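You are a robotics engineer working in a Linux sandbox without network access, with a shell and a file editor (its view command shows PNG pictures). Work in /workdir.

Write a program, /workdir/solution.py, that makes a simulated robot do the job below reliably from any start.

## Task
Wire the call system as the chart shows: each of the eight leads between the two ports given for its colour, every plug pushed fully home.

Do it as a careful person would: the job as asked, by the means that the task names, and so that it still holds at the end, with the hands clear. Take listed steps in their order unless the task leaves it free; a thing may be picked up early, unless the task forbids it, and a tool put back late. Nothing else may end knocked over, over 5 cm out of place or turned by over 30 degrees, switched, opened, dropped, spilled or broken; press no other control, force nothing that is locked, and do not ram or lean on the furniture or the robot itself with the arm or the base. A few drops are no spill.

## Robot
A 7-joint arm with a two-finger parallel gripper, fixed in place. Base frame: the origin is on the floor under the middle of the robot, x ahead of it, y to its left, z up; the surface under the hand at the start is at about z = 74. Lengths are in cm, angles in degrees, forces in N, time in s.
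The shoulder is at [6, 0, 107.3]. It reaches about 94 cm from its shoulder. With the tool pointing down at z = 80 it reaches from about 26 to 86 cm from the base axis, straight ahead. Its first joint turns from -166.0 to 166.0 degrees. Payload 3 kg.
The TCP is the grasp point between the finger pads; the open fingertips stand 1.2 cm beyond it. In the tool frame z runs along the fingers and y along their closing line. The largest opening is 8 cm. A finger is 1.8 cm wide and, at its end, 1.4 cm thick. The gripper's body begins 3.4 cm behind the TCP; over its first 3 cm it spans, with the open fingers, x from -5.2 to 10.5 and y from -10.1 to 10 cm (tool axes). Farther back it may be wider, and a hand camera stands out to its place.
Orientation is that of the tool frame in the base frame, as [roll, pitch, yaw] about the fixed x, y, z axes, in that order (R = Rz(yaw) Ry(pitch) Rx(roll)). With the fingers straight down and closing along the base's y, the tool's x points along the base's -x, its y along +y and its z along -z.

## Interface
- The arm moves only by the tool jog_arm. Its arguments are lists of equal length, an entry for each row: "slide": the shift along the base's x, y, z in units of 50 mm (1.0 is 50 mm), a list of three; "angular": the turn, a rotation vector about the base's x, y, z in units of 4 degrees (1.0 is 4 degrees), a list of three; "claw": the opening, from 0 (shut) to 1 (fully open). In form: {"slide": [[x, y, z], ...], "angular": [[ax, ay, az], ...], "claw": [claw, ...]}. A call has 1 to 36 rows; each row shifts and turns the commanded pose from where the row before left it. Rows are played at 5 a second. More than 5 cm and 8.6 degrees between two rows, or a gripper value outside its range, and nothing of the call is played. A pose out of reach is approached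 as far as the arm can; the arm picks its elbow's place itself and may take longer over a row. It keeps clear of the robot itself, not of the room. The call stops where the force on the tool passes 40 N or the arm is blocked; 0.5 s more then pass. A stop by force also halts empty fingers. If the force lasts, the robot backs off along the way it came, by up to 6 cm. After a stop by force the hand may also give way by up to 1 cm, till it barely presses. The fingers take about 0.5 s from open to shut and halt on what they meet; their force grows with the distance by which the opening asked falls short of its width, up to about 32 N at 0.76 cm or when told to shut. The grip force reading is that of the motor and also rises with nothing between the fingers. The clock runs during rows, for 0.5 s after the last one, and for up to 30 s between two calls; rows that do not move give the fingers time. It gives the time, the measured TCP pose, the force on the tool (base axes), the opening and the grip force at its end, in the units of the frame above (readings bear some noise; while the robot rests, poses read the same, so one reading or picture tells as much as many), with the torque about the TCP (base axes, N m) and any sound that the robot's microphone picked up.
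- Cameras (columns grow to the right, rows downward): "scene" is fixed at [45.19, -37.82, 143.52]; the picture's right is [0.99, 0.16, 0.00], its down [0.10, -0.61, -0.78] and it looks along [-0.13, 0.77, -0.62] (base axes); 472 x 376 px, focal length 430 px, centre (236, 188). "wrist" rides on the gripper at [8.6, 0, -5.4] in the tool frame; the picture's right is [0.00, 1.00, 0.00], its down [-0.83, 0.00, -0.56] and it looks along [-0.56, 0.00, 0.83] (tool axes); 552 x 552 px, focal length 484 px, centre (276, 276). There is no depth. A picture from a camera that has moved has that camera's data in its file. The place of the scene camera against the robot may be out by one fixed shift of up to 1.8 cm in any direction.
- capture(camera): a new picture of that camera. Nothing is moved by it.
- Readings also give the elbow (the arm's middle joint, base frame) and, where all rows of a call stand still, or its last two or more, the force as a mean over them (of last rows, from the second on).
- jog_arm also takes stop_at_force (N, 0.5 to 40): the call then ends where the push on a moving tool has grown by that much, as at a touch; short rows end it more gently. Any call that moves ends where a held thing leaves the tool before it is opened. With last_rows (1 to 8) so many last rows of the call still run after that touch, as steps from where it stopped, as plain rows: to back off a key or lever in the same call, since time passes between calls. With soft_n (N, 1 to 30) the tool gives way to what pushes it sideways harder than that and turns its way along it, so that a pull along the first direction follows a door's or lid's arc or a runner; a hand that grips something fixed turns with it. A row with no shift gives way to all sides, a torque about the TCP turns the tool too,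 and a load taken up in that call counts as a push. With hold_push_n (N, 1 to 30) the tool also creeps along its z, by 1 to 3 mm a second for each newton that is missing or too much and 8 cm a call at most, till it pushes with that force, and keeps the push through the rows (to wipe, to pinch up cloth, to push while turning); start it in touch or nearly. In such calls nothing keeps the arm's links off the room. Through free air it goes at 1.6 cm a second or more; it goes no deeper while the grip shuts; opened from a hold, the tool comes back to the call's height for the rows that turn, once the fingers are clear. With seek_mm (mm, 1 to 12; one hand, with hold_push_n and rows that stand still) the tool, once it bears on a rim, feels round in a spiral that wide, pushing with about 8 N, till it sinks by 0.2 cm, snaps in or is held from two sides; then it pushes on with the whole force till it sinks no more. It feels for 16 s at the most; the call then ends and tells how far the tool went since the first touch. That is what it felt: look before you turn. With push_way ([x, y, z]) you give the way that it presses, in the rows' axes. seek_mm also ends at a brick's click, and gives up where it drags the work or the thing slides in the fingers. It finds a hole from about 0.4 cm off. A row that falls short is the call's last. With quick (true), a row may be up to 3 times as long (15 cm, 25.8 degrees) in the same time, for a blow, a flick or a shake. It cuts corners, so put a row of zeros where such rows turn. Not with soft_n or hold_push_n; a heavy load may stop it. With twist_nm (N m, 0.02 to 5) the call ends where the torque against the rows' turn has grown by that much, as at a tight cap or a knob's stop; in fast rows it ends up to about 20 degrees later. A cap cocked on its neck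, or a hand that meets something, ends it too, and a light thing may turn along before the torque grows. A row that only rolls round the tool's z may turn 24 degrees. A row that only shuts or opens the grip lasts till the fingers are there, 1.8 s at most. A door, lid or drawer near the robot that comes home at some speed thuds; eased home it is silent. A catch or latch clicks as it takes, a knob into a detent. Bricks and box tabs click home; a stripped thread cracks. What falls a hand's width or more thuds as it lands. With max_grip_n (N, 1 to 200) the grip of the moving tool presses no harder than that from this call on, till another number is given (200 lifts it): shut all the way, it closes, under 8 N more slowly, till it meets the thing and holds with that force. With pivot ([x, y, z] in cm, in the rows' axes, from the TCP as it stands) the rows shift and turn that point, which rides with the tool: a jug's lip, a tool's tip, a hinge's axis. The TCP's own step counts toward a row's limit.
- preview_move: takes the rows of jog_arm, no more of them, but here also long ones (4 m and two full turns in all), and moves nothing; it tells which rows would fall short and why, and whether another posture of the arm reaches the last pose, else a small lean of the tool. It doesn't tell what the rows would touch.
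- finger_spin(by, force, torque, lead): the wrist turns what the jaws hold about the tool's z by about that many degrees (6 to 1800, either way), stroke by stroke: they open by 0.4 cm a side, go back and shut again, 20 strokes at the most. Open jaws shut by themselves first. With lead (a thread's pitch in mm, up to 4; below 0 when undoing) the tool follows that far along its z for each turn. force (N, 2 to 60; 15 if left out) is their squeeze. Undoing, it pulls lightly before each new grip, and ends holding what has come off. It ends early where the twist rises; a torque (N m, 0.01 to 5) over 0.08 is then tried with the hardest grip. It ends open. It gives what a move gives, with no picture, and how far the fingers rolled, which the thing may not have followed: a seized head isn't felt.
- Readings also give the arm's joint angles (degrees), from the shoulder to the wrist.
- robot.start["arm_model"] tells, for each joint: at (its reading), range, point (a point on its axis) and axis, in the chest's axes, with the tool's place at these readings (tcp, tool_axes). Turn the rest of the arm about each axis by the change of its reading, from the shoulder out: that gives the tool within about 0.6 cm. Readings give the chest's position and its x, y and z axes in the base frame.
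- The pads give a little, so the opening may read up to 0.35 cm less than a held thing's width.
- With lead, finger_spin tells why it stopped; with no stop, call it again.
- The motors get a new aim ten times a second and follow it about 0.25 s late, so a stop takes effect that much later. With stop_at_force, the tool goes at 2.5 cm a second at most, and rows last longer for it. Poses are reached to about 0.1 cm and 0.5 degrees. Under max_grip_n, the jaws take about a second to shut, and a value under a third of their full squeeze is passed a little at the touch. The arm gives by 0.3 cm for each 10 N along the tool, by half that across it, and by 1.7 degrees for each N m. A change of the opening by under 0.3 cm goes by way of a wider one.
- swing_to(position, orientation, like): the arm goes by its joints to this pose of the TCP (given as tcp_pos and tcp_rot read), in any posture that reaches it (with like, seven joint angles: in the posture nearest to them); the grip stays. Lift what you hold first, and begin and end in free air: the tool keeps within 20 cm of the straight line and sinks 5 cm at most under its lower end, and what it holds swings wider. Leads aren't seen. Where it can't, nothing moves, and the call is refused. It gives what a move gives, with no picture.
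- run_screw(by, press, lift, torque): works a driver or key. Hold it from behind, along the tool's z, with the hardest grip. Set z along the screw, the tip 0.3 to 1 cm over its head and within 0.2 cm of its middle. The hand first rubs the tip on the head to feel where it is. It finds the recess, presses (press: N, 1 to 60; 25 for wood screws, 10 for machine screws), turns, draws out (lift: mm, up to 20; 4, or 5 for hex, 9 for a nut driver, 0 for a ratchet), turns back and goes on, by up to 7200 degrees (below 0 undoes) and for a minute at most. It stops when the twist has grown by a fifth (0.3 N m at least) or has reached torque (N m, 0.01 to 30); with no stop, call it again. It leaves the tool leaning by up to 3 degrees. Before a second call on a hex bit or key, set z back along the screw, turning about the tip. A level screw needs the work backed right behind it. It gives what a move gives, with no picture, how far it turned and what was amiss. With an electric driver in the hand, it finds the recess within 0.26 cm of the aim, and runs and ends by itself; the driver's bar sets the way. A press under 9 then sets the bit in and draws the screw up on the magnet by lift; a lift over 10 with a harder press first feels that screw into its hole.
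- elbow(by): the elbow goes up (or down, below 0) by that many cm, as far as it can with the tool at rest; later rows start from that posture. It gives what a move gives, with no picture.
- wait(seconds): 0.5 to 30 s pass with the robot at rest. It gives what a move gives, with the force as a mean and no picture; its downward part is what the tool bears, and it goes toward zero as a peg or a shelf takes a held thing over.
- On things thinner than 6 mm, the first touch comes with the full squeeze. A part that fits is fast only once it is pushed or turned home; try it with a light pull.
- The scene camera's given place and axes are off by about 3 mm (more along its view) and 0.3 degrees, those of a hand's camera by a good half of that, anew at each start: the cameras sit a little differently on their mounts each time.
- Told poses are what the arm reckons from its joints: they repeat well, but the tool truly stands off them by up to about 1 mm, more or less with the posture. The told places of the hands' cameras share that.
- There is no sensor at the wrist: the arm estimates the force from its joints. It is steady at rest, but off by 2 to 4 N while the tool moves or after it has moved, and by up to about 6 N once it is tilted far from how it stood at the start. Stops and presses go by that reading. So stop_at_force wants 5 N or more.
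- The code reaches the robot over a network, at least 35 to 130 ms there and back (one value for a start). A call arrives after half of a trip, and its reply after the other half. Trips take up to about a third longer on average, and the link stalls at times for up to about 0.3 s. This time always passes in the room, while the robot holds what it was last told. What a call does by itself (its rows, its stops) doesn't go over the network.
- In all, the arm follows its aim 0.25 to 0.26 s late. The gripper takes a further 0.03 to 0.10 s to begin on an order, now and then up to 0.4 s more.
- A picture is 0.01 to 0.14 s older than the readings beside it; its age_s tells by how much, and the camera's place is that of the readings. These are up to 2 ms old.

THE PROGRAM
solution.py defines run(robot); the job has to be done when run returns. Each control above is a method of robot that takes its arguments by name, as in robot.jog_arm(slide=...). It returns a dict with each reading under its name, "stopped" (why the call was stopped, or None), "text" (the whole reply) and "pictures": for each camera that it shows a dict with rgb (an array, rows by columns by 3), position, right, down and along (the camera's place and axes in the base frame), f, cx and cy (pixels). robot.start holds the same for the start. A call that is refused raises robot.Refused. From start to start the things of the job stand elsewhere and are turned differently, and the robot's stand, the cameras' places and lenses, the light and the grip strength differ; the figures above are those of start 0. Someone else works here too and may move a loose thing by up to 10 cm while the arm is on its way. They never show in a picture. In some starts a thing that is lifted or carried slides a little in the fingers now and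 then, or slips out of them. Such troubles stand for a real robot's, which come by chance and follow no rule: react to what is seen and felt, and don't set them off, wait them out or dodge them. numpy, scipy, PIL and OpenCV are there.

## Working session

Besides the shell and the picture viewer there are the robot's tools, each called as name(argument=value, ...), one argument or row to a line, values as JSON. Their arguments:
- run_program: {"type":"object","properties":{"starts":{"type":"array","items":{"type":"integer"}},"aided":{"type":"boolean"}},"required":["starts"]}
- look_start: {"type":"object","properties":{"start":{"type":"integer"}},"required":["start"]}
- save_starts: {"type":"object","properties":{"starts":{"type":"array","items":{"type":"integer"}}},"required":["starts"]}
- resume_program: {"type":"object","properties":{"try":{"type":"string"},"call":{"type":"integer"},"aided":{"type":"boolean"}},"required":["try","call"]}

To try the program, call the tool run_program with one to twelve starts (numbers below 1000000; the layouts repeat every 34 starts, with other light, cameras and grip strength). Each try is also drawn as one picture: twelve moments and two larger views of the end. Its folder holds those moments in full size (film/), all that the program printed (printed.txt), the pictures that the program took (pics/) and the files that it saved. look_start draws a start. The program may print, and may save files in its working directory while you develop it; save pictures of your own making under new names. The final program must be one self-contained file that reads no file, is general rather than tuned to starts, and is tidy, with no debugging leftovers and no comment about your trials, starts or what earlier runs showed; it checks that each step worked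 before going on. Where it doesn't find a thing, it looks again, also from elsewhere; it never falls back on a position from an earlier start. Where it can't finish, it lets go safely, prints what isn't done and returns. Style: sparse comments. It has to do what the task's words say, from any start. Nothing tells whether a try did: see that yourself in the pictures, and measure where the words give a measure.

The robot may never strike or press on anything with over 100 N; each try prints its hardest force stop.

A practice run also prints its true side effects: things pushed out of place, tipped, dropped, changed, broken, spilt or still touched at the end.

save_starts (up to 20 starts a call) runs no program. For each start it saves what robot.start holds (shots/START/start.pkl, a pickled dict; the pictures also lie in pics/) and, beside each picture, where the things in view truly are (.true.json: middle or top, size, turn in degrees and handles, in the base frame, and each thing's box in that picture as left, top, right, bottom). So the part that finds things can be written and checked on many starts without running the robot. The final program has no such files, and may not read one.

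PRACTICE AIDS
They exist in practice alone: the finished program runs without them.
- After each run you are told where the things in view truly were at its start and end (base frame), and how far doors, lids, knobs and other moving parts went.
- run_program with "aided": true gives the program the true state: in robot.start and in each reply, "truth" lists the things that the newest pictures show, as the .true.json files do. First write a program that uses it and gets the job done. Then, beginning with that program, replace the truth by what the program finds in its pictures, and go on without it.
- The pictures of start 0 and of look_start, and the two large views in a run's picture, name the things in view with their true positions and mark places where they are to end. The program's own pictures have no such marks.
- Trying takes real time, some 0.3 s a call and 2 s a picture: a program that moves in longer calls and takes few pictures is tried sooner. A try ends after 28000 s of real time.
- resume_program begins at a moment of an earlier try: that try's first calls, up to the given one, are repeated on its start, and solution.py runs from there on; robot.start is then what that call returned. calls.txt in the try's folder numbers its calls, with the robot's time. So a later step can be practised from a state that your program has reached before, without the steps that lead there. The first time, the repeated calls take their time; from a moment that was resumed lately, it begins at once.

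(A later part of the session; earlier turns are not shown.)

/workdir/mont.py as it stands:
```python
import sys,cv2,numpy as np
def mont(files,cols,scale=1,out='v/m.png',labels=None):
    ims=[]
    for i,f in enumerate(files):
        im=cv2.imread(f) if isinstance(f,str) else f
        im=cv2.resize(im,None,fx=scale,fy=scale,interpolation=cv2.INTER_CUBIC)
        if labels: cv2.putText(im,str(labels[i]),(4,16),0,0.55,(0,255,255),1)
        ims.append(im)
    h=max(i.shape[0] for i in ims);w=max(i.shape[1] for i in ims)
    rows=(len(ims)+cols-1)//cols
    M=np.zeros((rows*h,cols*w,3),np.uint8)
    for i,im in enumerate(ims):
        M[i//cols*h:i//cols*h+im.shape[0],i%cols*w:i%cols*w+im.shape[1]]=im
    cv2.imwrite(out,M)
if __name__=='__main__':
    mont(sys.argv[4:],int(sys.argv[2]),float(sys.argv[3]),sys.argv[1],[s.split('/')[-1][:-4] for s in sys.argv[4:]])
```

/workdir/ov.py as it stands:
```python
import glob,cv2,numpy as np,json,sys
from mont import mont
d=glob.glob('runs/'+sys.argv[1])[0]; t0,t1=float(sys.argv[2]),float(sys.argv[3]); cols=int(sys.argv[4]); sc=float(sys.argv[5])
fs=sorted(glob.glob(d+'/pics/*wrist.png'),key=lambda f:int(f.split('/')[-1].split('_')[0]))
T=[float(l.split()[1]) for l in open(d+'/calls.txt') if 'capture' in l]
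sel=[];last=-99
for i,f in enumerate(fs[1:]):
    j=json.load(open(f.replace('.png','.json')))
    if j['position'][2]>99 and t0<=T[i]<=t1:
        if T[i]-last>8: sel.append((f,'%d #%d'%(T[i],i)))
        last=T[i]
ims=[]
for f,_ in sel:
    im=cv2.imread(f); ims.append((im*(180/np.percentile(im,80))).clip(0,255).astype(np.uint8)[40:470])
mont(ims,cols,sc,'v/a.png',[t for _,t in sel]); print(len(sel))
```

```bash
cd /workdir && cat src/p4_job.py
```

```text
# ---------------------------------------------------------------- the job

TRAVEL, CLEAR = 10.0, 21.0
MOST_TRIES = 24
# Something to do with the plug that was seen at guess; blocker is the port to free when such moves lead nowhere.
Move = namedtuple('Move', 'cost action is_tow guess blocker')


class Unfinished(Exception):
    pass


def seat(colour, port):
    return Plug(colour, [-kind_of(colour).length / 2, PORTS[port][1], PORT_Z, 0, 0, 0])


def best_order(plugs):
    """The order of the leads in which the finished loops come to lie on the fewest loose plugs."""
    colours, t = ['blue', 'yellow', 'orange', 'red', 'pink', 'purple', 'green', 'white'], np.linspace(0, 1, 60)
    harm = 0.1 * np.tri(len(colours))
    for (i, colour), (j, other) in permutations(enumerate(colours), 2):
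        a, b = (PORTS[port][1] for port in CHART[colour])
        depth = np.sqrt((CABLE / 2 - 2.3) ** 2 - ((a - b) / 2) ** 2)
        loop = np.c_[-4 - depth * np.sin(np.pi * t) ** 0.9, a + (b - a) * t * t * (3 - 2 * t)]
        for plug in plugs[other]:
            apart = np.linalg.norm(loop - plug.pos[:2], axis=1).min()
            harm[i, j] += ramp(apart, 3.5, 1.5) * (1 + ramp(plug.pos[0], -12, -6))
    orders = np.array(list(permutations(range(len(colours)))))
    totals = sum(harm[first, later] for first, later in combinations(orders.T, 2))
    return [colours[i] for i in orders[totals.argmin()]]


class Job:
    def __init__(self, robot):
        self.robot, self.arm = robot, Arm(robot)
        self.mount, self.table = np.zeros(6), np.ones(3)
        self.seated, self.last_seen, self.wide, self.mirages, self.order = {}, {}, [], [], list(COLOURS)
        self.planner = Planner(self.arm, self.seated)
        # For each lead: all its tries, its tries and tows since it last got further, and where it was laid down.
        self.tries, self.setbacks, self.tows = (dict.fromkeys(COLOURS, 0) for _ in range(3))
        self.spots = {colour: [] for colour in COLOURS}
        self.lifted, self.pressed, self.askew = set(), [], []

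    # -------- looking

    def stand(self, pos, yaw=0.0, tilt=0.0, pivot=None):
        """The pose with the TCP at pos. Where the arm's reach wants another lean, it is turned about the pivot."""
        pivot = np.array(pos if pivot is None else pivot, float)

        def leaning(lean):
            axes = turn(yaw, lean)
            x, y, z = pivot + axes @ turn(yaw, tilt).T @ (pos - pivot)
            pose = Pose(np.array([x, y, max(z, TRAVEL - 0.5)]), axes)
            return abs(lean - tilt) + 10 * self.arm.cramp(pose) + 500 * (not self.arm.reaches(pose)), pose

        return min(map(leaning, [tilt, *range(-22, 31, 2)]), key=lambda rated: rated[0])[1]

    def viewpoint(self, place, camera, yaw, tilt):
        """The pose for a picture of a place with the camera at this point."""
        return self.stand(camera - turn(yaw, tilt) @ FLIP @ CAMERA_AT, yaw, tilt, (np.array(place) + camera) / 2)

    def straighten(self, swing=False):
        arm = self.arm
        if swing or arm.contorted():
            arm.move(shifted(arm.pose(), max(CLEAR - arm.pose().pos[2], 0) * UP))
            arm.straighten(self.stand([-20, np.clip(arm.pose().pos[1], -35, 35), CLEAR + 6]))
        else:
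            arm.straighten()

    def photo_from(self, pose, rest=1, gap=8):
        if not self.arm.move(pose, gap=gap, rest=rest) and self.arm.frame is not BASE:
            self.straighten(swing=True)
            self.arm.move(pose, rest=rest)
        return self.arm.photo(settled=rest > 1)

    def sight(self, picture):
        sight = Sight(picture, self.arm.frame, self.mount, self.table)
        sight.label = sight.without([seat(colour, port) for port, colour in self.seated.items()])
        return sight

    def nearest_first(self, ys):
        return sorted(ys, reverse=bool(self.arm.pose().pos[1] > 0))

    def overview(self, y, x=-17.0):
        return self.photo_from(self.stand([x, y, 23], tilt=-10))

    def survey(self):
        arm = self.arm
        pictures = [self.robot.start['pictures']['scene']]
        for attempt in range(4):
            if attempt:
                pictures = self.look_round()
            _, frame = find_rack(pictures)
            if frame is None:
                continue
            arm.frame = frame
            arm.move(Pose(np.r_[arm.pose().pos[:2], max(arm.pose().pos[2], 23)], arm.pose().axes))
            wide = [self.overview(y) for y in self.nearest_first([-36, -12, 12, 36])]
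            score, frame = find_rack(wide)
            log('rack', score)  #DBG
            if score > 1.8 and self.measure_rack(frame, attempt):
                sights = [self.sight(picture) for picture in wide]
                for colour in COLOURS:
                    self.last_seen[colour] = self.plugs_in(sights, colour)
                return
        raise Unfinished('the rack was not found')

    def look_round(self):
        self.arm.frame = BASE
        return [self.photo_from(Pose(turn(yaw) @ [45, 0, 0] + (TABLE + 34) * UP, turn(yaw)))
                for yaw in self.nearest_first(range(-75, 76, 30))]

    def measure_rack(self, frame, attempt):
        arm = self.arm
        arm.frame = frame
        stands = [(-8, y, 13, 0) for y in self.nearest_first([(u0 + u1) / 2 for u0, u1, _, _ in UNITS])]
        side = np.sign(stands[-1][1])
        stands += [(-7, side * 6, 12, -side * 28), (-7, -side * 3, 12, side * 28)]
        close = [self.photo_from(self.stand([x, y + 0.7 * attempt, z - attempt], yaw), rest=3)
                 for x, y, z, yaw in stands]
        fingers = [self.photo_from(self.stand([x, y, TRAVEL]), gap=4.8) for x, y in ((-20, 3), (-22, -1), (-19, -4))]
        gap, pads = arm.reply['finger_gap'], find_pads(fingers)
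        for reach in (1.8, 0.4):
            sightings = [(p, found) for p in close if (found := find_ports(View(p, frame, self.mount), reach))]
            if len({name for _, found in sightings for name in found}) < 10:
                return False
            frame, self.mount, misfit = calibrate(frame, sightings, pads, gap)
        arm.frame, self.table = frame, table_colour(close)
        log('calibrated', frame.origin, frame.yaw, self.mount, misfit, pads is not None, arm.offset())  #DBG
        event('rig', frame.origin, frame.yaw, self.mount, self.table)  #DBG
        return misfit < 2

    def open_ports(self, colour):
        return [port for port in CHART[colour] if port not in self.seated]

    def plugs_in(self, sights, colour):
        """The loose plugs of a colour that the sights show, left one first."""
        heights = [0.6, 1.5, 2.4] if len(sights) > 1 else [0.6]
        ys = [sight.pos[1] for sight in sights]
        span = np.clip([min(ys) - 24, max(ys) + 24], 1 - TABLE_END, TABLE_END)
        plugs = find_plugs(sights, colour, (TABLE_FRONT, -0.5), span, heights)
        plugs = [p for p in plugs if sum(np.linalg.norm(p.pos - place) < 1.5 for place in self.mirages) < 2]
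        return sorted(plugs[:len(self.open_ports(colour))], key=lambda p: -p.pos[1])

    def find(self, colour):
        """Looks where the lead was last seen, then along the whole table."""
        wanted, last = len(self.open_ports(colour)), self.last_seen[colour]
        y = np.clip(np.mean([p.pos[1] for p in last] or [PORTS[port][1] for port in CHART[colour]]), -42, 42)
        self.wide, plugs = [], []
        self.straighten()
        along = sorted(range(-44, 45, 22), key=lambda u: abs(u - y))
        for u, x in [(y, -17), (y - 10, -23), (y + 10, -21)] + [(u, -23) for u in along]:
            self.wide.append(self.sight(self.overview(np.clip(u, -44, 44), x)))
            plugs = self.plugs_in(self.wide, colour)
            if len(plugs) == wanted and min(p.quality for p in plugs) > 0.65 or plugs and len(self.wide) >= 3:
                break
        self.last_seen[colour] = plugs or last
        log('find', colour, len(self.wide), [(p.pose[:4], p.quality) for p in plugs])  #DBG
        return plugs

    def hook(self, colour):
        """Where a loose lead may be hooked into another that belongs elsewhere on the rack, or None."""
        spans = {c: [PORTS[port][1] for port in CHART[c]] for c in COLOURS if len(self.open_ports(c)) == 2}
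        if colour not in spans or not self.last_seen[colour]:
            return None
        others = [c for c, ys in spans.items() if min(ys) > max(spans[colour]) or max(ys) < min(spans[colour])]
        behind = np.mean([plug.at(-10)[1] for plug in self.last_seen[colour]])
        places = crossings(self.wide + [self.sight(self.overview(np.clip(behind, -44, 44), -27))], colour, others)
        log('crossings', len(places), places.mean(0) if len(places) else '')  #DBG
        return places.mean(0) if len(places) > 40 else None

    def look_at(self, place):
        x, y, _ = place
        side = 1 if self.arm.pose().pos[1] > y else -1
        stands = [self.viewpoint(place, [x - 10, y + s * 6, 15], -s * 14, 0) for s in (side, -side)]
        stands.append(self.viewpoint(place, [x - 3.5, y, 16.5], 0, -8))
        return [self.sight(self.photo_from(pose)) for pose in stands]

    def inspect(self, guess):
        """Looks at a plug from three sides. Gives its pose, or None, and the sights."""
        sights = self.look_at(guess.pos)
        plugs = plugs_round(sights, guess.colour, guess.pos, 4)
        if guess.pos[2] == PORT_Z:
            plugs += [p for p in [fit_plug(sights, guess, np.array([1, 0.1, 0.1, 2, 2, 2]))] if p.quality > 0.4]
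        if not plugs:
            log('not seen close')  #DBG
            self.mirages.append(guess.pos)
            return None, sights
        plug = max(plugs, key=lambda p: p.quality - 0.2 * np.linalg.norm(p.pos[:2] - guess.pos[:2]))
        log('inspect', plug.colour, plug.pose, plug.quality, truth_near(self, plug.colour, plug.pos))  #DBG
        event('inspect', plug.colour, plug.pose, plug.quality, list(self.seated.items()))  #DBG
        if plug.pos[2] < plug.kind.height / 2 + 0.15 and abs(plug.pitch) < 7:
            plug = Plug(plug.colour, [*plug.pos[:2], plug.kind.height / 2, plug.yaw, 0, plug.roll], plug.quality)
        return plug, sights

    def obstacles(self, sights, plug, middle):
        """All that lies round a place, but for this plug, as balls."""
        balls = clutter(sights, middle, [plug])
        thick = balls[(balls[:, 3] > 0.33) & (np.linalg.norm(balls[:, :2] - middle[:2], axis=1) < 6), 4]
        others = [p for i, colour in enumerate(COLOURS) if np.sum(thick == i) > 60 and self.open_ports(colour)
                  for p in plugs_round(sights, colour, middle, 7) if np.linalg.norm(p.pos - plug.pos) > 0.9]
        balls = clutter(sights, middle, [plug] + [p for p in others if p.quality > 0.6]) if others else balls
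        within = (abs((balls[:, :3] - plug.pos) @ plug.axes) < np.array(plug.kind[:3]) / 2).all(1)
        return np.concatenate([balls[~within]] + [p.shell() for p in others]
                              + [seat(colour, port).shell(2.6) for port, colour in self.seated.items()])

    def free_spot(self, colour, port, axes, heading, behind, height, depth):
        """The hand's pose that leaves a plug in the open; the plug is so far ahead of the hand, along that heading."""
        start, earlier = self.arm.pose().pos, self.spots[colour]
        x, y = np.meshgrid(np.arange(TABLE_FRONT, 0, 0.25), np.arange(-50, 50, 0.25), indexing='ij')
        floor = np.stack([x, y, 0 * x + 0.5], -1)
        labels = np.array([s.sample(s.label, floor, HIDDEN, cv2.INTER_NEAREST) for s in self.wide])
        own = (labels == COLOURS.index(colour)).any(0)
        foreign = np.where((labels == HIDDEN).all(0), 0.25, (labels < EMPTY).any(0) & ~own)
        busy, ahead = blur(foreign + 0.5 * own, 7), behind * turn(heading)[:2, 0]
        cost = (15 * busy + 5 * np.roll(busy, (4 * ahead).round().astype(int), (0, 1)) + 0.03 * abs(x + 12)
                + 0.015 * abs(y - PORTS[port][1]) + 0.02 * abs(y - start[1])
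                + sum(1.5 * np.exp(-((x - u) ** 2 + (y - v) ** 2) / 25) for u, v, _ in earlier))
        anchors = [seat(colour, name).at(-2.6) for name in CHART[colour] if name in self.seated]
        cost += 0.25 * np.clip(x + depth + 3 * len(anchors), 0, None)
        cost += sum(0.3 * np.clip(7 - (y - anchor[1]) * np.sign(heading), 0, None) for anchor in anchors)
        if start[2] < 5:
            # Dragged low, the fingers should pull rather than push, and not catch a lead, least of all a plugged one.
            fixed = np.isin(labels, [COLOURS.index(c) for c in self.seated.values()]).any(0)
            traps = blur(foreign + fixed * np.where(own, 0.7, 2.5), 2)
            way = np.stack([x, y]) - (ahead + start[:2])[:, None, None]
            origin = (start[:2] - [x[0, 0], y[0, 0]])[:, None, None]
            crossed = np.mean([map_coordinates(traps, 4 * (origin + t * way), order=0)
                               for t in np.linspace(0.2, 1.1, 25)], 0)
            cost += (crossed + 0.03) * np.hypot(*way) + 0.2 * np.clip(way[0] + 2 + behind / 2, 0, None)
        cost[(x < ahead[0] - 29) | (x > -8)] = np.inf
        x, y, cost = x[::4, ::4].ravel(), y[::4, ::4].ravel(), cost[::4, ::4].ravel()
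        for i in np.argsort(cost)[:np.isfinite(cost).sum()]:
            pose = Pose(np.r_[[x[i], y[i]] - ahead, height], axes)
            if (all(np.linalg.norm(pose.pos - a) + behind < CABLE - 6 for a in anchors) and self.arm.reaches(pose, 3)
                    and self.arm.cramp(shifted(pose, back=4)) < 1 and self.planner.allows(shifted(pose, [1, 0, 0]), 3)):
                log('spot', x[i], y[i], 'hand', pose.pos, angles(axes), cost[i])  #DBG
                return pose
        return Pose(np.r_[start[:2], height], self.arm.pose().axes)

    # -------- handling

    def leans(self, port):
        """Leans of the hand with which it can reach into this port."""
        at = np.array([-1.2, PORTS[port][1], PORT_Z + 1])
        least = next((lean for lean in range(6, 25, 2) if self.arm.reaches(Pose(at, turn(0, lean)), 1.2)), 24)
        return [least, least + 7, least + 14]

    def let_go(self, gap):
        """Opens the fingers and rises, toward the rack, so that a loop round them goes slack and falls off."""
        arm = self.arm
        arm.grip(gap)
        for attempt in range(6):
            clear = shifted(arm.pose(), back=np.clip(TRAVEL - arm.pose().pos[2], 0, 2.8))
            x, y, z = clear.pos
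            ahead = np.clip(-7 - x, 0, 7)
            rise = [self.stand([x + ahead, y, height], *angles(clear.axes)) for height in (min(z + 7, CLEAR), CLEAR)]
            if arm.feel(clear, *rise, force=8):
                return
            if not arm.reply['stopped'] and arm.pose().pos[2] > 7:
                return self.straighten(swing=True)
            pull = arm.frame.axes.T @ arm.reply['contact_force']
            log('SNAG', arm.pose().pos, pull)  #DBG
            arm.photo()  #DBG
            if arm.pose().pos[2] > 7:
                arm.feel(shifted(arm.pose(), np.clip(0.5 * pull, -3, 3) * [1, 1, 0]), gap=(0.3, 3)[attempt % 2])
< truncated lines 267-349 >
..._n=16, push_way=arm.frame.axes[:, 0].tolist())
            arm.take_stock()
            log('pressed', arm.pose().pos, arm.reply['contact_force'], arm.reply['stopped'])  #DBG
            self.let_go(kind_of(self.seated[port]).width + 1.1)

    def pull_out(self, colour, port):
        """Takes a plug out of its port again and lays it well back. True if that was done."""
        arm, kind = self.arm, kind_of(colour)
        log('PULL OUT', port)  #DBG
        self.wide = [self.sight(self.overview(np.clip(PORTS[port][1] + y, -44, 44), -21)) for y in (-10, 10)]
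        hold = self.take_seated(port)
        if hold is None:
            return False
        del self.seated[port]
        arm.feel(shifted(arm.pose(), [-kind.tip - 1.5, 0, 0]), force=35, step=0.3)
        log('pulled', arm.heard('pop'), arm.pose().pos, arm.reply['finger_gap'])  #DBG
        arm.heard('pop')
        arm.feel(shifted(arm.pose(), [-4, 0, 2]), force=8)
        if len(self.open_ports(colour)) == 2:
            self.lift_out(colour, port, hold.detail)
        height = hold.pose.pos[2] - PORT_Z + kind.height / 2 + 0.3
        place = self.lay_down(colour, port, 0, hold.detail, 0.5, height, kind.width + 1.1, depth=18)
        self.last_seen[colour].append(Plug(colour, [*place, 0, 0, 0]))
        self.order.sort(key=lambda other: other == colour)
        return True

    def push_home(self, home, kind):
        """With the tip before its port, feels for the hole and pushes till the plug snaps in."""
        arm = self.arm
        arm.heard('snap')
        arm.jog([np.zeros(6)] * 4, hold_push_n=16, seek_mm=4, push_way=arm.frame.axes[:, 0].tolist())
        arm.take_stock()
        snapped = arm.heard('snap')
        log('insert', snapped, home.pos - arm.pose().pos, (arm.reply['stopped'] or '')[18:50])  #DBG
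        for _ in range(2):
            if not snapped and home.pos[0] - arm.pose().pos[0] < kind.tip - 0.1:
                arm.move(shifted(arm.aim_in_frame(), [0.5, 0, 0]), step=0.25, rest=1)
                snapped = arm.heard('snap')
                log('  push', snapped, home.pos - arm.pose().pos, arm.reply['contact_force'])  #DBG
        arm.take_stock()
        return snapped

    def way_out(self, plug, hold, balls):
        """Poses that draw a held plug from under what lies on its nose, and off the rack."""
        length, width, height, tip, _ = plug.kind
        nose, aside = length / 2 + tip, (hold.entry.pos - hold.hover.pos) @ plug.axes[:, 1]
        x, y, z = ((balls[:, :3] - plug.pos) @ plug.axes).T
        over = x[(x > 0) & (x < nose) & (abs(y - aside) < width / 2 + 0.2) & (z > height / 2 - 0.2)]
        back = max(nose + 0.5 - over.min() if len(over) > 10 else 0, plug.at(nose)[0] + 1, 0)
        drawn = shifted(self.arm.pose(), -back * turn(plug.yaw)[:, 0])
        return [drawn, shifted(drawn, aside * plug.axes[:, 1] + 1.2 * UP)]

    def way_clear(self, plug, hook, lean):
        """Poses that lift a lead till it hangs free of the one hooked into it, and lay it back on top."""
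        x, y = np.clip(plug.at(plug.kind.length)[0], -18, -10), plug.pos[1]
        over, top = (max(hook[0] + 4, -21), hook[1]), CABLE + 13
        way = [(*over, 22), (*over, top), (x, y, top), (x, y, top - 10), (x - 9, y, 27), (x - 11, y, 14)]
        return [self.stand(point, 0, lean) for point in way]

    def flatten(self, plug, hold):
        """Turns flat a plug that is caught by two corners, by pressing it on the table in a light grip."""
        arm = self.arm
        log('diagonal', arm.reply['finger_gap'])  #DBG
        arm.grip(hold.gap)
        arm.feel(shifted(hold.pose, 0.4 * UP))
        arm.grip(0, force=3)
        log('light', arm.reply['finger_gap'])  #DBG
        arm.feel(shifted(hold.pose, -0.3 * UP), force=9, step=0.15, rest=1)
        log('pressed', arm.reply['finger_gap'], arm.pose().pos - hold.pose.pos, arm.reply['contact_force'])  #DBG
        arm.grip(0)
        log('flattened', arm.reply['finger_gap'])  #DBG
        return Plug(plug.colour, [*plug.pos[:2], max(plug.pos[2] - 0.3, plug.kind.height / 2), plug.yaw, plug.pitch, 0])

    def carry(self, way, home, kind, all_the_way):
        """Lifts a plug over the other leads to its port's lane, or on to the port; after a snag, by a lower way."""
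        arm, (x, y, _) = self.arm, way[-1].pos
        lifted = Pose(np.array([x - 1.5, y, min(7 + 0.25 * abs(home.pos[1] - y), 13.5)]), way[-1].axes)
        lifted = shifted(lifted, [arm.cramp(lifted), 0, 0])
        across = Pose(np.array([np.clip(lifted.pos[0], -13, -8), home.pos[1], max(lifted.pos[2], 8)]), home.axes)
        ready = shifted(home, [-kind.tip - 1.5, 0, 1])
        approach = [shifted(home, [-4.5, 0, 3.5]), ready] if all_the_way else []
        if arm.feel(*way, lifted, across, *approach, rest=2, force=10):
            return True
        if not all_the_way or arm.reply['finger_gap'] < kind.width - 0.25:
            return False
        (x, y, _), axes = arm.pose()
        low = shifted(home, [-6, 0, 1.3])
        log('LOW WAY')  #DBG
        return arm.feel(Pose(np.array([min(x, low.pos[0]), y, low.pos[2]]), axes), low, ready, rest=2, force=10)

    def plug_in(self, plug, hold, port, balls, hook):
        """Takes a plug to its port. If it doesn't go in, gives the place where it was left."""
        arm, kind, lean = self.arm, plug.kind, hold.detail
        if not self.take(hold, kind.height - 0.17, kind.width + (0.3 if kind.outline[1] else 0.1)):
            return plug.pos
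        if arm.reply['finger_gap'] > kind.width + 0.06:
            plug = self.flatten(plug, hold)
        # The fingers turn the plug into line and centre it. One that isn't flat is only laid down before its port.
        (pos, axes), thickness = arm.pose(), arm.reply['finger_gap']
        held, flat = (plug.pos - pos) @ axes * [1, 0, 1], -0.17 < thickness - kind.width < 0.1
        home = Pose(seat(plug.colour, port).pos - turn(0, lean) @ held, turn(0, lean))
        way = self.way_out(plug, hold, balls) + ([] if hook is None else self.way_clear(plug, hook, lean))
        if hook is not None: log('UNHOOK', hook)  #DBG
        carried = thickness > 0.8 and self.carry(way, home, kind, flat)
        arm.photo()  #DBG
        log_held(self, plug.colour, held)  #DBG
        if arm.reply['finger_gap'] < (kind.width if flat else kind.height) - 0.25:
            log('LOST')  #DBG
            self.let_go(hold.gap)
            return arm.pose().pos
        if carried and flat:
            arm.move(shifted(home, [-kind.tip - 0.8, 0, 0]), shifted(home, [-kind.tip - 0.5, 0, 0]), step=1, rest=1)
            if self.push_home(home, kind):
                self.seated[port] = plug.colour
                log('SEATED', port, len(self.seated))  #DBG
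                self.let_go(kind.width + 1.1)
                return None
            arm.photo()  #DBG
            clear = shifted(arm.pose(), [-kind.tip - 1.5, 0, 0])
            arm.move(clear, shifted(clear, [-2, 0, 3.5]), step=0.8)
        height = home.pos[2] - PORT_Z + kind.height / 2 + (0.3 if flat else 1.6)
        return self.lay_down(plug.colour, port, 0, lean, 0.5, height, kind.width + 1.1)

    def pair_up(self, colour, plugs):
        """The plugs with their ports, in the order in which to take them."""
        ports = self.open_ports(colour)
        if len(plugs) < len(ports):
            nearest = [(p, min(ports, key=lambda port: abs(PORTS[port][1] - p.pos[1]))) for p in plugs]
            return nearest + [(seat(colour, port), port) for port in ports]

        def risk(pair):
            """The other plug should stay well off the rack, and not get the cable hung or carried over it."""
            (plug, port), other = pair, next((p for p in plugs if p is not pair[0]), pair[0])
            y = PORTS[port][1]
            beyond = (y - other.pos[1]) * np.sign(other.pos[1] - plug.pos[1])
            return other.pos[0] + 0.06 * abs(y - plug.pos[1]) + 2 * ramp(beyond, -4, -2) + 3 * ramp(beyond, 0, 4)

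        return sorted(zip(plugs, ports), key=risk)

    def blocker(self, plug, balls):
        """The port to free for a hemmed-in plug: its twin's at first, later that of the lead which holds it down."""
        near = balls[np.linalg.norm(balls[:, :2] - plug.pos[:2], axis=1) < 2.2, 4]
        blame = {colour: np.sum(near == i) for i, colour in enumerate(COLOURS)}
        blame[plug.colour] = 30 if plug.colour in self.lifted and plug.pos[0] < -6 else np.inf
        return max((port for port, colour in self.seated.items() if blame[colour] >= 30), default=None,
                   key=lambda port: (blame[self.seated[port]], -abs(PORTS[port][1] - plug.pos[1])))

    def options(self, colour):
        """What may be done with the loose plugs of a lead."""
        found, moves, pairs = [], [], self.pair_up(colour, self.find(colour))
        hook = self.hook(colour)
        for guess, port in pairs:
            plug, sights = self.inspect(guess)
            if plug is None or any(np.linalg.norm(plug.pos - other.pos) < 0.9 for other, *_ in found):
                continue
            balls = self.obstacles(sights, plug, plug.pos)
            hold = self.planner.grip(plug, balls, self.leans(port))
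            log_grip(plug, hold)  #DBG
            # A plug near the rack is hard to get away once its twin is in.
            delay = sum(ramp(other.pos[0], -6, -4) for other, *_ in found)
            found.append((plug, port, sights, delay))
            action = partial(self.plug_in, plug, hold, port, balls, hook)
            moves.append(Move(hold.cost + delay, action, False, guess, self.blocker(plug, balls)))
            if hold.cost < 0.8:
                break
        for (plug, port, sights, delay), direct in zip(found, list(moves)):
            if min(move.cost for move in moves) > 1.0:
                hold = self.plan_tow(plug, sights)
                cost = hold.cost + delay + 0.3 + 0.25 * self.tows[colour]
                moves.append(direct._replace(cost=cost, action=partial(self.tow, plug, hold, port), is_tow=True))
        return moves

    def advance(self, colour):
        """Tries to seat one more plug of this lead, or else to get one into the open. False if nothing was tried."""
        limit = 1.2 + 0.4 * self.setbacks[colour]
        self.tries[colour] += 1
        self.setbacks[colour] += 1
        twin = next((port for port in CHART[colour] if port in self.seated), None)
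        move = min(self.options(colour), key=lambda move: move.cost, default=Move(np.inf, None, True, None, twin))
        towed_enough = move.is_tow and self.tows[colour] >= (2 if move.blocker == twin else 3)
        if move.blocker and (towed_enough or move.cost > limit and self.setbacks[colour] > 2):
            if self.pull_out(self.seated[move.blocker], move.blocker):
                self.setbacks[colour] = 1
            self.tows[colour] = 0
        elif move.cost > limit:
            return False
        else:
            place = move.action()
            others = [p for p in self.last_seen[colour] if p is not move.guess]
            self.last_seen[colour] = others + ([] if place is None else [Plug(colour, [*place, 0, 0, 0])])
            if place is None:
                self.tows[colour] = self.setbacks[colour] = 0
        if self.arm.heard('pop'):
            self.check_seats()
        return True

    def seatings(self):
        """For each plug that isn't seen to be home: how far its rear end is off its place, or None if it is out."""
        bare = [box_corners((-3, -0.25), (y - 1.6, y + 1.6), (PORT_Z + 0.5,)) for _, y in PORTS.values()]

        @cache
        def look(x, y):
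            pose = self.viewpoint([-1.4, y, PORT_Z], [x, y, PORT_Z + 13], 0, -10)
            return Sight(self.photo_from(pose), self.arm.frame, self.mount, self.table, bare)

        self.straighten()
        faults = {}
        for y, port in self.nearest_first([(PORTS[port][1], port) for port in self.seated]):
            home, mark = seat(self.seated[port], port), y // 5 * 5
            for stands in ([(-3.4, mark), (-3.4, mark + 5)], [(-4.5, y - 3), (-4.5, y + 3)]):
                plug = fit_plug([look(*stand) for stand in stands], home, np.array([1, 0.3, 0.3, 10, 10, 3]))
                off = plug.at(-plug.kind.length / 2) - home.at(-plug.kind.length / 2)
                log('seat', port, off, plug.pose[3:5], plug.quality, truth_near(self, home.colour, home.pos))  #DBG
                if plug.quality > 0.55 and off[0] > -0.25 and abs(off[1]) < 0.2 and abs(off[2]) < 0.3:
                    break
            else:
                faults[port] = off if plug.quality > 0.45 and off[0] > -0.8 and np.hypot(*off[1:]) < 1.2 else None
        return faults

    def check_seats(self):
        """Strikes off the plugs that are out, and presses in those that are askew. True if neither was needed."""
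        faults = self.seatings()
        self.askew = [port for port, off in faults.items() if off is not None]
        to_press = [port for port in self.askew if self.pressed.count(port) < 2]
        for port in set(faults) - set(self.askew):
            log('UNSEATED', port)  #DBG
            colour = self.seated.pop(port)
            self.last_seen[colour].append(seat(colour, port))
        for port in to_press:
            self.press_home(port, faults[port])
        return len(faults) == len(self.askew) and not to_press

    def work_on(self, colour):
        for _ in range(8):
            if not (self.open_ports(colour) and self.advance(colour)):
                return

    def wire(self):
        self.order = best_order(self.last_seen)
        log('order', self.order)  #DBG
        for _ in range(8):
            while waiting := [c for c in self.order if self.open_ports(c) and self.tries[c] < MOST_TRIES]:
                for colour in waiting:
                    self.work_on(colour)
            if self.check_seats():
                break
        for y in self.nearest_first([-30, 0, 30]):  #DBG
            self.overview(y)  #DBG

    def retire(self):
        """Sets down what the hand may still have, and takes it clear."""
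        arm = self.arm
        if arm.frame is BASE:
            return
        if arm.gap == 0:
            x, y, _ = arm.pose().pos
            arm.feel(Pose(np.array([min(x, -7), y, 2.2]), arm.pose().axes), force=6)
        if arm.pose().pos[2] < TRAVEL - 1 or arm.gap == 0:
            self.let_go(3)
        arm.move(self.stand([-17, np.clip(arm.pose().pos[1], -35, 35), 25]))


def run(robot):
    job = Job(robot)
    try:
        job.survey()
        job.wire()
    except Exception as trouble:
        log(traceback.format_exc())  #DBG
        print('Stopped:', trouble)
    job.retire()
    missing = [f'{colour} plug in {port}' for colour in CHART for port in job.open_ports(colour)]
    print('Not done: ' + ', '.join(missing) if missing else 'All eight leads are plugged in.')
    if job.askew:
        print('Pressed home, but still a little askew:', ', '.join(job.askew))
```

```bash
cd /workdir && diff -r src_v7 src; python3 sl.py '042_start126'; python3 sl.py '042_start109'
```

```text
diff -r src_v7/p2_see.py src/p2_see.py
283a284,298
> def crossings(sights, colour, others):
>     """Places (x, y) where a lead lies across one of these others."""
>     x, y = np.meshgrid(np.arange(TABLE_FRONT, 0, 0.1), np.arange(-TABLE_END, TABLE_END, 0.1))
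>     floor = np.stack([x, y, 0 * x + 0.3], -1)
> 
>     def near(label, colours):
>         mask = np.isin(label, [COLOURS.index(c) for c in colours]).astype(np.uint8)
>         _, parts, stats, _ = cv2.connectedComponentsWithStats(cv2.morphologyEx(mask, cv2.MORPH_OPEN, np.ones((3, 3))))
>         cables = (parts > 0) & (stats[:, 2:4].max(1) > 22)[parts]
>         return cv2.distanceTransform((~cables).astype(np.uint8), cv2.DIST_L2, 5) < 4.5
> 
>     labels = [s.sample(s.label, floor, HIDDEN, cv2.INTER_NEAREST) for s in sights]
>     return floor[np.any([near(label, [colour]) & near(label, others) for label in labels], 0), :2]
> 
> 
diff -r src_v7/p4_job.py src/p4_job.py
160a161,171
>     def hook(self, colour):
>         """Where a loose lead may be hooked into another that belongs elsewhere on the rack, or None."""
>         spans = {c: [PORTS[port][1] for port in CHART[c]] for c in COLOURS if len(self.open_ports(c)) == 2}
>         if colour not in spans or not self.last_seen[colour]:
>             return None
>         others = [c for c, ys in spans.items() if min(ys) > max(spans[colour]) or max(ys) < min(spans[colour])]
>         behind = np.mean([plug.at(-10)[1] for plug in self.last_seen[colour]])
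>         places = crossings(self.wide + [self.sight(self.overview(np.clip(behind, -44, 44), -27))], colour, others)
>         log('crossings', len(places), places.mean(0) if len(places) else '')  #DBG
>         return places.mean(0) if len(places) > 40 else None
> 
388c399,406
<         return drawn, shifted(drawn, aside * plug.axes[:, 1] + 1.2 * UP)
---
>         return [drawn, shifted(drawn, aside * plug.axes[:, 1] + 1.2 * UP)]
> 
>     def way_clear(self, plug, hook, lean):
>         """Poses that lift a lead till it hangs free of the one hooked into it, and lay it back on top."""
>         x, y = np.clip(plug.at(plug.kind.length)[0], -18, -10), plug.pos[1]
>         over, top = (max(hook[0] + 4, -21), hook[1]), CABLE + 13
>         way = [(*over, 22), (*over, top), (x, y, top), (x, y, top - 10), (x - 9, y, 27), (x - 11, y, 14)]
>         return [self.stand(point, 0, lean) for point in way]
421c439
<     def plug_in(self, plug, hold, port, balls):
---
>     def plug_in(self, plug, hold, port, balls, hook):
432c450,452
<         carried = thickness > 0.8 and self.carry(self.way_out(plug, hold, balls), home, kind, flat)
---
>         way = self.way_out(plug, hold, balls) + ([] if hook is None else self.way_clear(plug, hook, lean))
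>         if hook is not None: log('UNHOOK', hook)  #DBG
>         carried = thickness > 0.8 and self.carry(way, home, kind, flat)
478,479c498,500
<         found, moves = [], []
<         for guess, port in self.pair_up(colour, self.find(colour)):
---
>         found, moves, pairs = [], [], self.pair_up(colour, self.find(colour))
>         hook = self.hook(colour)
>         for guess, port in pairs:
489c510
<             action = partial(self.plug_in, plug, hold, port, balls)
---
>             action = partial(self.plug_in, plug, hold, port, balls, hook)
== runs/042_start126/log.txt ['2482', '#424']
   13 #3  order (yellow orange red blue pink green white purple)
  ok: yellow yellow orange orange red red
   391 #47 blue 1 crossings 0 #51(-14.2 -12.8 0.5 y7 p1 r-5) g5.99 #54(-14.4 -14.5 0.5 y15 p1 r3) g3.71 #57p0.39@-22 -13 b7.6 TAKE0.37 spot -16 -6
  ok: blue
   506 #68 blue 1 #71(-14.4 -14.5 0.5 y14 p-1 r2) g1.39 #74p0.10@-18 -15 b4.1 TAKE0.00
   543 #76 blue 1 #79(-11.0 -18.9 0.5 y-53 p-2 r4) g1.06 #82p0.02@-13 -17 b2.6 TAKE0.59 spot -21 -13 !F(-16 -15 2)
  ok: blue pink pink
   779 #100 green 1 crossings 0 #104(-19.4 2.4 0.5 y-11 p2 r-4) g6.77 #107(-19.8 1.0 0.6 y-17 p1 r-2) g6.87 #110p0.42@-26 3 b7.1 TAKE0.37 spot -18 8
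   837 #112 green 1 crossings 0 #116(-18.3 6.6 0.6 y-15 p1 r2) g7.05 #119(-17.9 8.2 0.6 y1 p3 r3) g11.55 #122p0.21@-24 8 b5.6 TAKE0.37 spot -20 1
   897 #124 green 1 crossings 0 #128(-20.0 1.9 0.6 y11 p3 r0) g13.40 #131(-20.1 0.3 0.6 y-9 p-0 r0) g13.39 #134p0.10@-24 1 b4.1 TAKE0.41 spot -23 9
   960 #137 green 2 crossings 0 #141(-23.4 8.0 0.6 y-14 p-3 r-3) g8.20 #144(-23.2 9.8 0.6 y15 p3 r3) g12.67 #147p0.10@-27 9 b4.1 #150p0.12@-27 9 b4.1 TAKE0.37 spot -23 4
   1028 #152 green 1 crossings 0 #156(-23.1 3.1 0.6 y-15 p-5 r-3) g11.23 #159(-22.9 4.9 0.5 y15 p1 r3) g12.26 #162p0.14@-27 4 b3.6 #165p0.21@-27 4 b4.1 TAKE0.37 spot -22 -4
   1099 #167 green 1 crossings 0 #171(-22.0 -3.0 0.6 y19 p1 r0) g12.16 #174(-22.2 -4.8 0.7 y-14 p-3 r-2) g5.10 #177p0.48@-26 -4 b4.1 #180p0.30@-26 -4 b3.6 TAKE0.37 spot -23 -11
   1170 #183 green 2 crossings 0 #187(-22.9 -9.3 0.6 y26 p0 r-2) g13.73 #190(-23.1 -11.1 0.8 y352 p0 r-6) g8.44 #193p0.83@-27 -11 b4.6 #196p0.23@-26 -11 b3.1 TAKE0.37 spot -25 -21
   1240 #198 green 1 crossings 0 #202(-25.1 -18.8 0.6 y35 p0 r5) g14.07 #205(-24.9 -20.6 0.7 y4 p-3 r3) g2.96 #208p0.55@-29 -21 b4.1 #211p0.25@-29 -21 b3.6 TAKE0.37 spot -21 -24
  ok: white white purple purple
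   1521 #235 green 1 crossings 0 #239(-20.6 -24.1 0.6 y5 p1 r5) g12.24 #242(-21.3 -25.8 0.7 y-29 p-2 r2) g4.65 #245p0.56@-25 -24 b4.1 #248p0.18@-24 -24 b3.6 TAKE0.37 spot -23 -33
   1590 #250 green 1 crossings 0 #254(-23.1 -31.7 0.6 y25 p4 r4) g10.31 #257(-22.9 -33.6 0.7 y-13 p-5 r-4) g11.20 #260p0.38@-27 -33 b4.1 #263p0.37@-27 -33 b3.6 TAKE0.37 spot -21 -40
   1658 #265 green 1 crossings 0 #269(-20.9 -39.2 0.6 y14 p-0 r2) g11.71 #272(-21.3 -41.0 0.7 y-21 p-3 r-1) g4.89 #275p0.42@-25 -40 b4.1 #278p0.20@-25 -40 b3.6 TAKE0.37 spot -22 -48
   1726 #280 green 1 crossings 0 #284(-22.2 -46.0 0.6 y33 p1 r2) g12.56 #287(-21.9 -47.8 0.7 y-1 p-5 r-5) g10.74 #290p0.38@-26 -48 b4.1 #293p0.22@-26 -48 b3.6 TAKE0.37 spot -15 -50
   1794 #295 green 1 crossings 0 #299(-15.1 -48.4 0.5 y14 p1 r7) g10.90 #302(-15.2 -50.3 0.6 y-7 p-2 r-2) g5.33 #305p0.21@-21 -50 b5.6 #308p0.18@-20 -50 b5.1 TAKE0.37 spot -15 -42
   1863 #310 green 1 crossings 0 #314(-15.0 -40.9 0.6 y13 p1 r5) g13.35 #317(-15.2 -42.6 0.7 y-12 p-3 r3) g2.24 #320p0.12@-19 -42 b4.1 #323p0.12@-19 -42 b4.1 TAKE0.00
   1924 #325 green 1 crossings 0 #329(-15.1 -39.7 0.6 y16 p1 r4) g13.41 #332(-15.2 -41.2 0.7 y-0 p-2 r6) g5.92 #335p0.14@-19 -41 b4.6 #338p0.14@-20 -41 b4.6 TAKE0.37 spot -20 -37
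   1989 #340 green 1 crossings 0 #344(-20.1 -36.0 0.6 y11 p1 r5) g11.43 #347(-20.4 -37.8 0.7 y-13 p-3 r-6) g4.98 #350p0.20@-25 -37 b5.1 #353p0.14@-25 -37 b4.6 TAKE0.37 spot -22 -50
   2061 #355 green 1 crossings 0 #359(-21.9 -49.0 0.6 y18 p1 r1) g13.65 #362(-22.2 -50.6 0.7 y-9 p-4 r-8) g7.99 #365p0.14@-26 -50 b4.6 #368p0.09@-26 -50 b3.6 TAKE0.37 spot -23 -43
   2129 #370 green 1 crossings 0 #374(-23.0 -42.1 0.7 y30 p7 r5) g11.59 #377(-22.8 -43.8 0.6 y9 p1 r2) g3.89 #380p0.18@-28 -44 b5.1 #383p0.14@-27 -44 b4.6 !LIM40(-24 -44 2) TAKE0.00
   2192 #385 green 1 crossings 0 #389(-25.6 -39.0 0.7 y57 p5 r-3) g0.08 TAKE1.07 insF0.50 -0.00 0.34 pushF pushF spot -12 -30
   2320 #395 green 3 crossings 0 #399(-11.7 -31.1 0.6 y-27 p-1 r1) g0.26 TAKE1.07 insT SEATED computer SOUND 15 SWING
  ok: green
== runs/042_start109/log.txt ['2085', '#338']
   14 #3  order (yellow orange red blue purple green white pink)
  ok: yellow yellow orange
   221 #34 orange 1 #37(-4.7 -25.0 0.6 y19 p1 r2) g0.71 TAKE0.59
   252 #39 orange 1 #42(-2.8 -25.0 0.6 y-4 p0 r6) gnone #45p0.34@-8 -25 b5.1 TAKE0.35 spot -12 -31
  ok: orange red red blue
   550 #72 blue 1 #75(-7.5 -7.5 0.5 y33 p-1 r-3) g1.23 #78p0.56@-12 -11 b5.6 TAKE0.34 spot -13 -5
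  ok: blue purple purple
   739 #96 green 1 crossings 0 #100(-15.3 3.9 0.6 y15 p0 r2) g7.07 #103(-15.7 5.4 0.6 y26 p1 r-1) g10.37 #106p0.25@-21 3 b6.1 TAKE0.37 spot -19 -2
   798 #108 green 1 crossings 0 #112(-19.1 -1.0 0.6 y13 p3 r2) g12.89 #115(-19.1 -2.5 0.6 y-4 p1 r6) g7.11 #118p0.20@-24 -2 b5.1 TAKE0.46 spot -21 7
   859 #120 green 1 crossings 0 #124(-21.0 6.0 0.6 y0 p-2 r-5) g7.80 #127(-21.1 7.9 0.6 y21 p1 r4) g10.61 #130p0.18@-26 6 b5.1 TAKE0.37 spot -20 14
   922 #132 green 1 crossings 0 #136(-19.9 14.5 0.6 y10 p2 r3) g13.17 #139(-20.2 12.8 0.7 y-13 p-2 r1) g9.99 #142p0.15@-24 14 b4.1 #145p0.08@-24 14 b3.6 TAKE0.38 spot -22 21
   992 #147 green 1 crossings 0 #151(-22.3 21.4 0.7 y-0 p-3 r-1) g12.13 #154(-22.4 23.1 0.6 y22 p1 r3) g13.60 #157p0.14@-27 21 b4.6 #160p0.11@-26 22 b4.1 TAKE0.37 spot -21 17
   1062 #163 green 2 crossings 0 #167(-21.1 17.7 0.6 y9 p1 r6) g14.21 #170(-21.5 16.2 0.6 y-11 p-2 r-6) g4.85 #173p0.20@-26 17 b5.1 #176p0.14@-26 17 b4.6 TAKE0.37 spot -24 2
   1143 #180 green 3 crossings 0 #184(-24.0 3.1 0.6 y23 p7 r7) g14.70 #187(-24.1 1.6 0.7 y-6 p-0 r-6) g5.08 #190p0.14@-28 2 b4.6 #193p0.08@-28 2 b3.6 TAKE0.38 spot -25 -7
   1217 #196 green 2 crossings 0 #200(-24.4 -6.2 0.6 y21 p-1 r3) g14.64 #203(-24.7 -7.8 0.7 y-3 p-2 r-15) g6.32 #206p0.19@-29 -7 b5.1 #209p0.09@-28 -7 b3.6 TAKE0.38 spot -25 -15
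  ok: white white pink
   1499 #228 pink 1 #231(-2.7 20.7 0.7 y-12 p0 r-3) gnone #234p0.11@-7 22 b4.1 TAKE0.35 spot -9 27
  ok: pink
   1590 #241 green 1 crossings 0 #245(-25.0 -13.8 0.6 y23 p1 r0) g7.44 #248(-25.1 -15.9 0.6 y-6 p-1 r6) g8.16 #251p0.15@-29 -15 b4.1 #254p0.17@-30 -15 b4.6 !LIM40(-29 -15 1) TAKE0.42 spot -21 -21
   1661 #256 green 1 crossings 0 #260(-21.2 -20.3 0.7 y17 p8 r2) g6.82 #263(-21.4 -22.1 0.6 y-13 p1 r-3) g6.26 #266p0.14@-26 -21 b4.6 #269p0.09@-25 -21 b3.6 TAKE0.38 spot -23 -30
   1733 #271 green 1 crossings 0 #275(-23.2 -28.3 0.7 y36 p7 r3) g5.84 #278(-22.8 -30.3 0.6 y7 p1 r-2) g4.53 #281p0.14@-27 -31 b4.6 #284p0.14@-27 -31 b4.6 TAKE0.50 spot -20 -37 !left(-28 -31 2) !F(-28 -31 2)
   1799 #286 green 1 crossings 0 #290(-25.0 -26.6 0.7 y46 p3 r-5) g0.04 TAKE1.09 insF0.16 0.03 0.20 pushF pushT SEATED sound LINE 15
   1887 #297 green 6 #300(-22.7 7.8 0.5 y-122 p1 r8) gnone #303p0.55@-21 10 b2.6 TAKE0.54 spot -26 11 SWING
   1941 #306 green 2 #309(-29.1 10.5 0.6 y-144 p1 r3) gnone #312p0.36@-27 12 b2.6 TAKE0.62 spot -26 6
  ok: green
```

```bash
cd /workdir && for s in 126 109 110 135 124 104 105 107 112 125 103 123; do echo == $s; grep -n -E "UNHOOK|crossings [1-9]" runs/042_start$s/log.txt | cut -c1-100; done; sed -n 262,352p src/p4_job.py
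```

```text
== 126
35:247 #37 crossings 823 [-23.94 0.71]
39:266 #40 UNHOOK [-23.94 0.71]
89:637 #90 crossings 478 [-21.26 28.65]
93:657 #93 UNHOOK [-21.26 28.65]
== 109
47:348 #53 crossings 886 [-22.12 -2.06]
51:366 #56 UNHOOK [-22.12 -2.06]
178:1294 #212 crossings 741 [-23.28 31.01]
182:1314 #215 UNHOOK [-23.28 31.01]
== 110
5:59 #15 crossings 261 [-28.05 -4.43]
14:112 #27 crossings 360 [-29.34 -4.85]
18:128 #30 UNHOOK [-29.34 -4.85]
57:501 #72 crossings 443 [-20.14 -4.36]
61:520 #75 UNHOOK [-20.14 -4.36]
65:595 #79 crossings 530 [-16.96 7.60]
69:614 #82 UNHOOK [-16.96 7.60]
103:889 #108 crossings 414 [-22.93 -8.82]
107:906 #111 UNHOOK [-22.93 -8.82]
135:1137 #130 crossings 579 [-19.67 29.65]
139:1155 #133 UNHOOK [-19.67 29.65]
166:1386 #152 crossings 376 [-18.15 -1.13]
170:1403 #155 UNHOOK [-18.15 -1.13]
== 135
20:154 #26 crossings 546 [-20.85 -24.17]
24:170 #29 UNHOOK [-20.85 -24.17]
104:703 #89 crossings 645 [-20.68 30.43]
108:724 #92 UNHOOK [-20.68 30.43]
== 124
5:62 #15 crossings 641 [-23.14 -18.83]
9:80 #18 UNHOOK [-23.14 -18.83]
== 104
50:334 #48 crossings 276 [-27.18 5.09]
54:352 #51 UNHOOK [-27.18 5.09]
81:582 #70 crossings 653 [-22.03 34.27]
85:601 #73 UNHOOK [-22.03 34.27]
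== 105
5:60 #15 crossings 680 [-21.61 -19.41]
9:76 #18 UNHOOK [-21.61 -19.41]
21:205 #26 crossings 172 [-26.28 6.25]
25:223 #29 UNHOOK [-26.28 6.25]
== 107
52:339 #51 crossings 84 [-31.61 -2.65]
56:357 #54 UNHOOK [-31.61 -2.65]
98:682 #84 crossings 302 [-24.73 37.78]
102:699 #87 UNHOOK [-24.73 37.78]
== 112
20:152 #26 crossings 761 [-20.54 -17.82]
24:171 #29 UNHOOK [-20.54 -17.82]
38:251 #37 crossings 51 [-25.10 2.48]
42:269 #40 UNHOOK [-25.10 2.48]
83:575 #77 crossings 691 [-25.28 31.50]
87:592 #80 UNHOOK [-25.28 31.50]
== 125
35:262 #37 crossings 576 [-20.36 -0.30]
41:291 #43 crossings 465 [-21.46 -0.52]
45:308 #46 UNHOOK [-21.46 -0.52]
103:732 #87 crossings 662 [-18.42 35.57]
107:751 #90 UNHOOK [-18.42 35.57]
== 103
5:57 #15 crossings 207 [-19.53 -13.63]
9:76 #18 UNHOOK [-19.53 -13.63]
69:514 #62 crossings 415 [-23.71 13.66]
73:533 #65 UNHOOK [-23.71 13.66]
== 123
20:165 #26 crossings 33 [-15.36 -20.13]
88:601 #81 crossings 438 [-20.33 33.87]
92:619 #84 UNHOOK [-20.33 33.87]
            pull = arm.frame.axes.T @ arm.reply['contact_force']
            log('SNAG', arm.pose().pos, pull)  #DBG
            arm.photo()  #DBG
            if arm.pose().pos[2] > 7:
                arm.feel(shifted(arm.pose(), np.clip(0.5 * pull, -3, 3) * [1, 1, 0]), gap=(0.3, 3)[attempt % 2])

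    def take(self, hold, least, most, force=200):
        """Goes to a hold and shuts the fingers. True if what they have is as thick as expected."""
        arm = self.arm
        above, held = shifted(hold.entry, back=4.5), -1
        if (arm.move(self.stand(above.pos, *angles(above.axes)), above, gap=0.3, rest=2)
                and arm.feel(hold.entry, hold.hover, rest=1)):
            arm.grip(hold.gap)
            arm.feel(hold.pose, rest=1)
            if np.linalg.norm(arm.pose().pos - hold.pose.pos) < 0.35:
                held = arm.grip(0, force)
        log('take', held, arm.pose().pos - hold.pose.pos, arm.reply['contact_force'])  #DBG
        if not least < held < most:
            arm.photo()  #DBG
            self.planner.failures.append(hold.pose.pos)
            self.let_go(hold.gap if held >= 0 else arm.gap)
        return least < held < most

    def lay_down(self, colour, port, skew, tilt, behind, height, gap, depth=9):
        """Lowers what is held while drawing it back. The plug comes to face the rack, turned from a plugged twin."""
        arm = self.arm
        heading = sum(25 * np.sign(PORTS[port][1] - PORTS[name][1]) for name in CHART[colour] if name in self.seated)
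        axes = turn(np.clip(heading + skew, -60, 60), tilt)
        start, end = arm.pose().pos, self.free_spot(colour, port, axes, heading, behind, height, depth)
        self.spots[colour].append(end.pos + behind * turn(heading)[:, 0])
        if not arm.feel(shifted(end, [1, 0, start[2] - height]), shifted(end, 0.5 * UP), force=6, step=0.35):
            pos, axes = arm.pose()
            way = start[:2] - pos[:2]
            end = Pose(np.r_[pos[:2] + 2 * way / max(np.linalg.norm(way), 2), height], axes)
        arm.photo()  #DBG
        arm.feel(end, force=10)
        self.let_go(gap)
        return end.pos + behind * turn(heading)[:, 0]

    def plan_tow(self, plug, sights):
        best = NO_HOLD
        for length in (3.5, 10):
            if best.cost > 1:
                middle = trace(sights, plug, length)[0][-1]
                sights = sights + self.look_at(middle)
                line, seen = trace(sights, plug, length + 5)
                hold = self.planner.pinch(plug, line, seen, self.obstacles(sights, plug, middle), middle)
                log_pinch(plug, hold, line, seen, middle)  #DBG
                best = hold if hold.cost < best.cost else best
        return best

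    def tow(self, plug, hold, port):
        """Draws a plug into the open by its cable, and gives its new place."""
        if not self.take(hold, 0.2, 0.8, force=7.5):
            return plug.pos
        self.tows[plug.colour] += 1
        (heading, behind), (yaw, tilt) = hold.detail, angles(hold.pose.axes)
        self.arm.feel(shifted(self.arm.pose(), 0.8 * UP - 0.8 * turn(heading)[:, 0] * (abs(heading) < 90)))
        return self.lay_down(plug.colour, port, wrap(yaw - heading), tilt, behind, lowest(hold.pose.axes) + 0.15, 2.8)

    def lift_out(self, colour, port, lean):
        """Lifts a whole lead out from among the others by the held plug, and lowers it on top of them in a loop."""
        middle = np.mean([PORTS[name][1] for name in CHART[colour]])
        side = np.sign(middle - PORTS[port][1])
        way = [(-12, 0, 30), (-14, 7, CABLE + 13), (-14, 7, CABLE + 1), (-23, 4, 27), (-24, -2, 14)]
        self.arm.feel(*(self.stand([x, middle + side * y, z], 0, lean) for x, y, z in way), force=9)
        log('LIFTED', self.arm.pose().pos)  #DBG
        self.lifted.add(colour)
        self.last_seen[colour] = []

    def take_seated(self, port, off=np.zeros(3)):
        """Grips a plug that is in its port, with its rear end so far off its place. Gives the hold, or None."""
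        colour = self.seated.pop(port)
        plug, width = Plug(colour, seat(colour, port).pose + [min(off[0], 0), 0, 0, 0, 0, 0]), kind_of(colour).width
        hold = self.planner.grip(plug, self.obstacles(self.look_at(plug.pos), plug, plug.pos), self.leans(port))
        log_grip(plug, hold)  #DBG
        held = hold.cost < 2 and self.take(hold._replace(gap=hold.gap + 1.5 * abs(off[1])), width - 0.17, width + 0.1)
        self.seated[port] = colour
        return hold if held else None

    def press_home(self, port, off):
        """Squares up a plug that a tug has left askew in its port, and presses it in again."""
        arm = self.arm
        log('PRESS', port)  #DBG
        self.pressed.append(port)
        if self.take_seated(port, off):
            arm.move(shifted(arm.pose(), -0.7 * off[2] * UP), rest=1)
            arm.jog([np.zeros(6)] * 8, hold_push_n=16, push_way=arm.frame.axes[:, 0].tolist())
            arm.take_stock()
            log('pressed', arm.pose().pos, arm.reply['contact_force'], arm.reply['stopped'])  #DBG
            self.let_go(kind_of(self.seated[port]).width + 1.1)
```

```bash
cd /workdir && python3 ov.py 042_start126 0 1000 4 0.8
```

```text
18
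```

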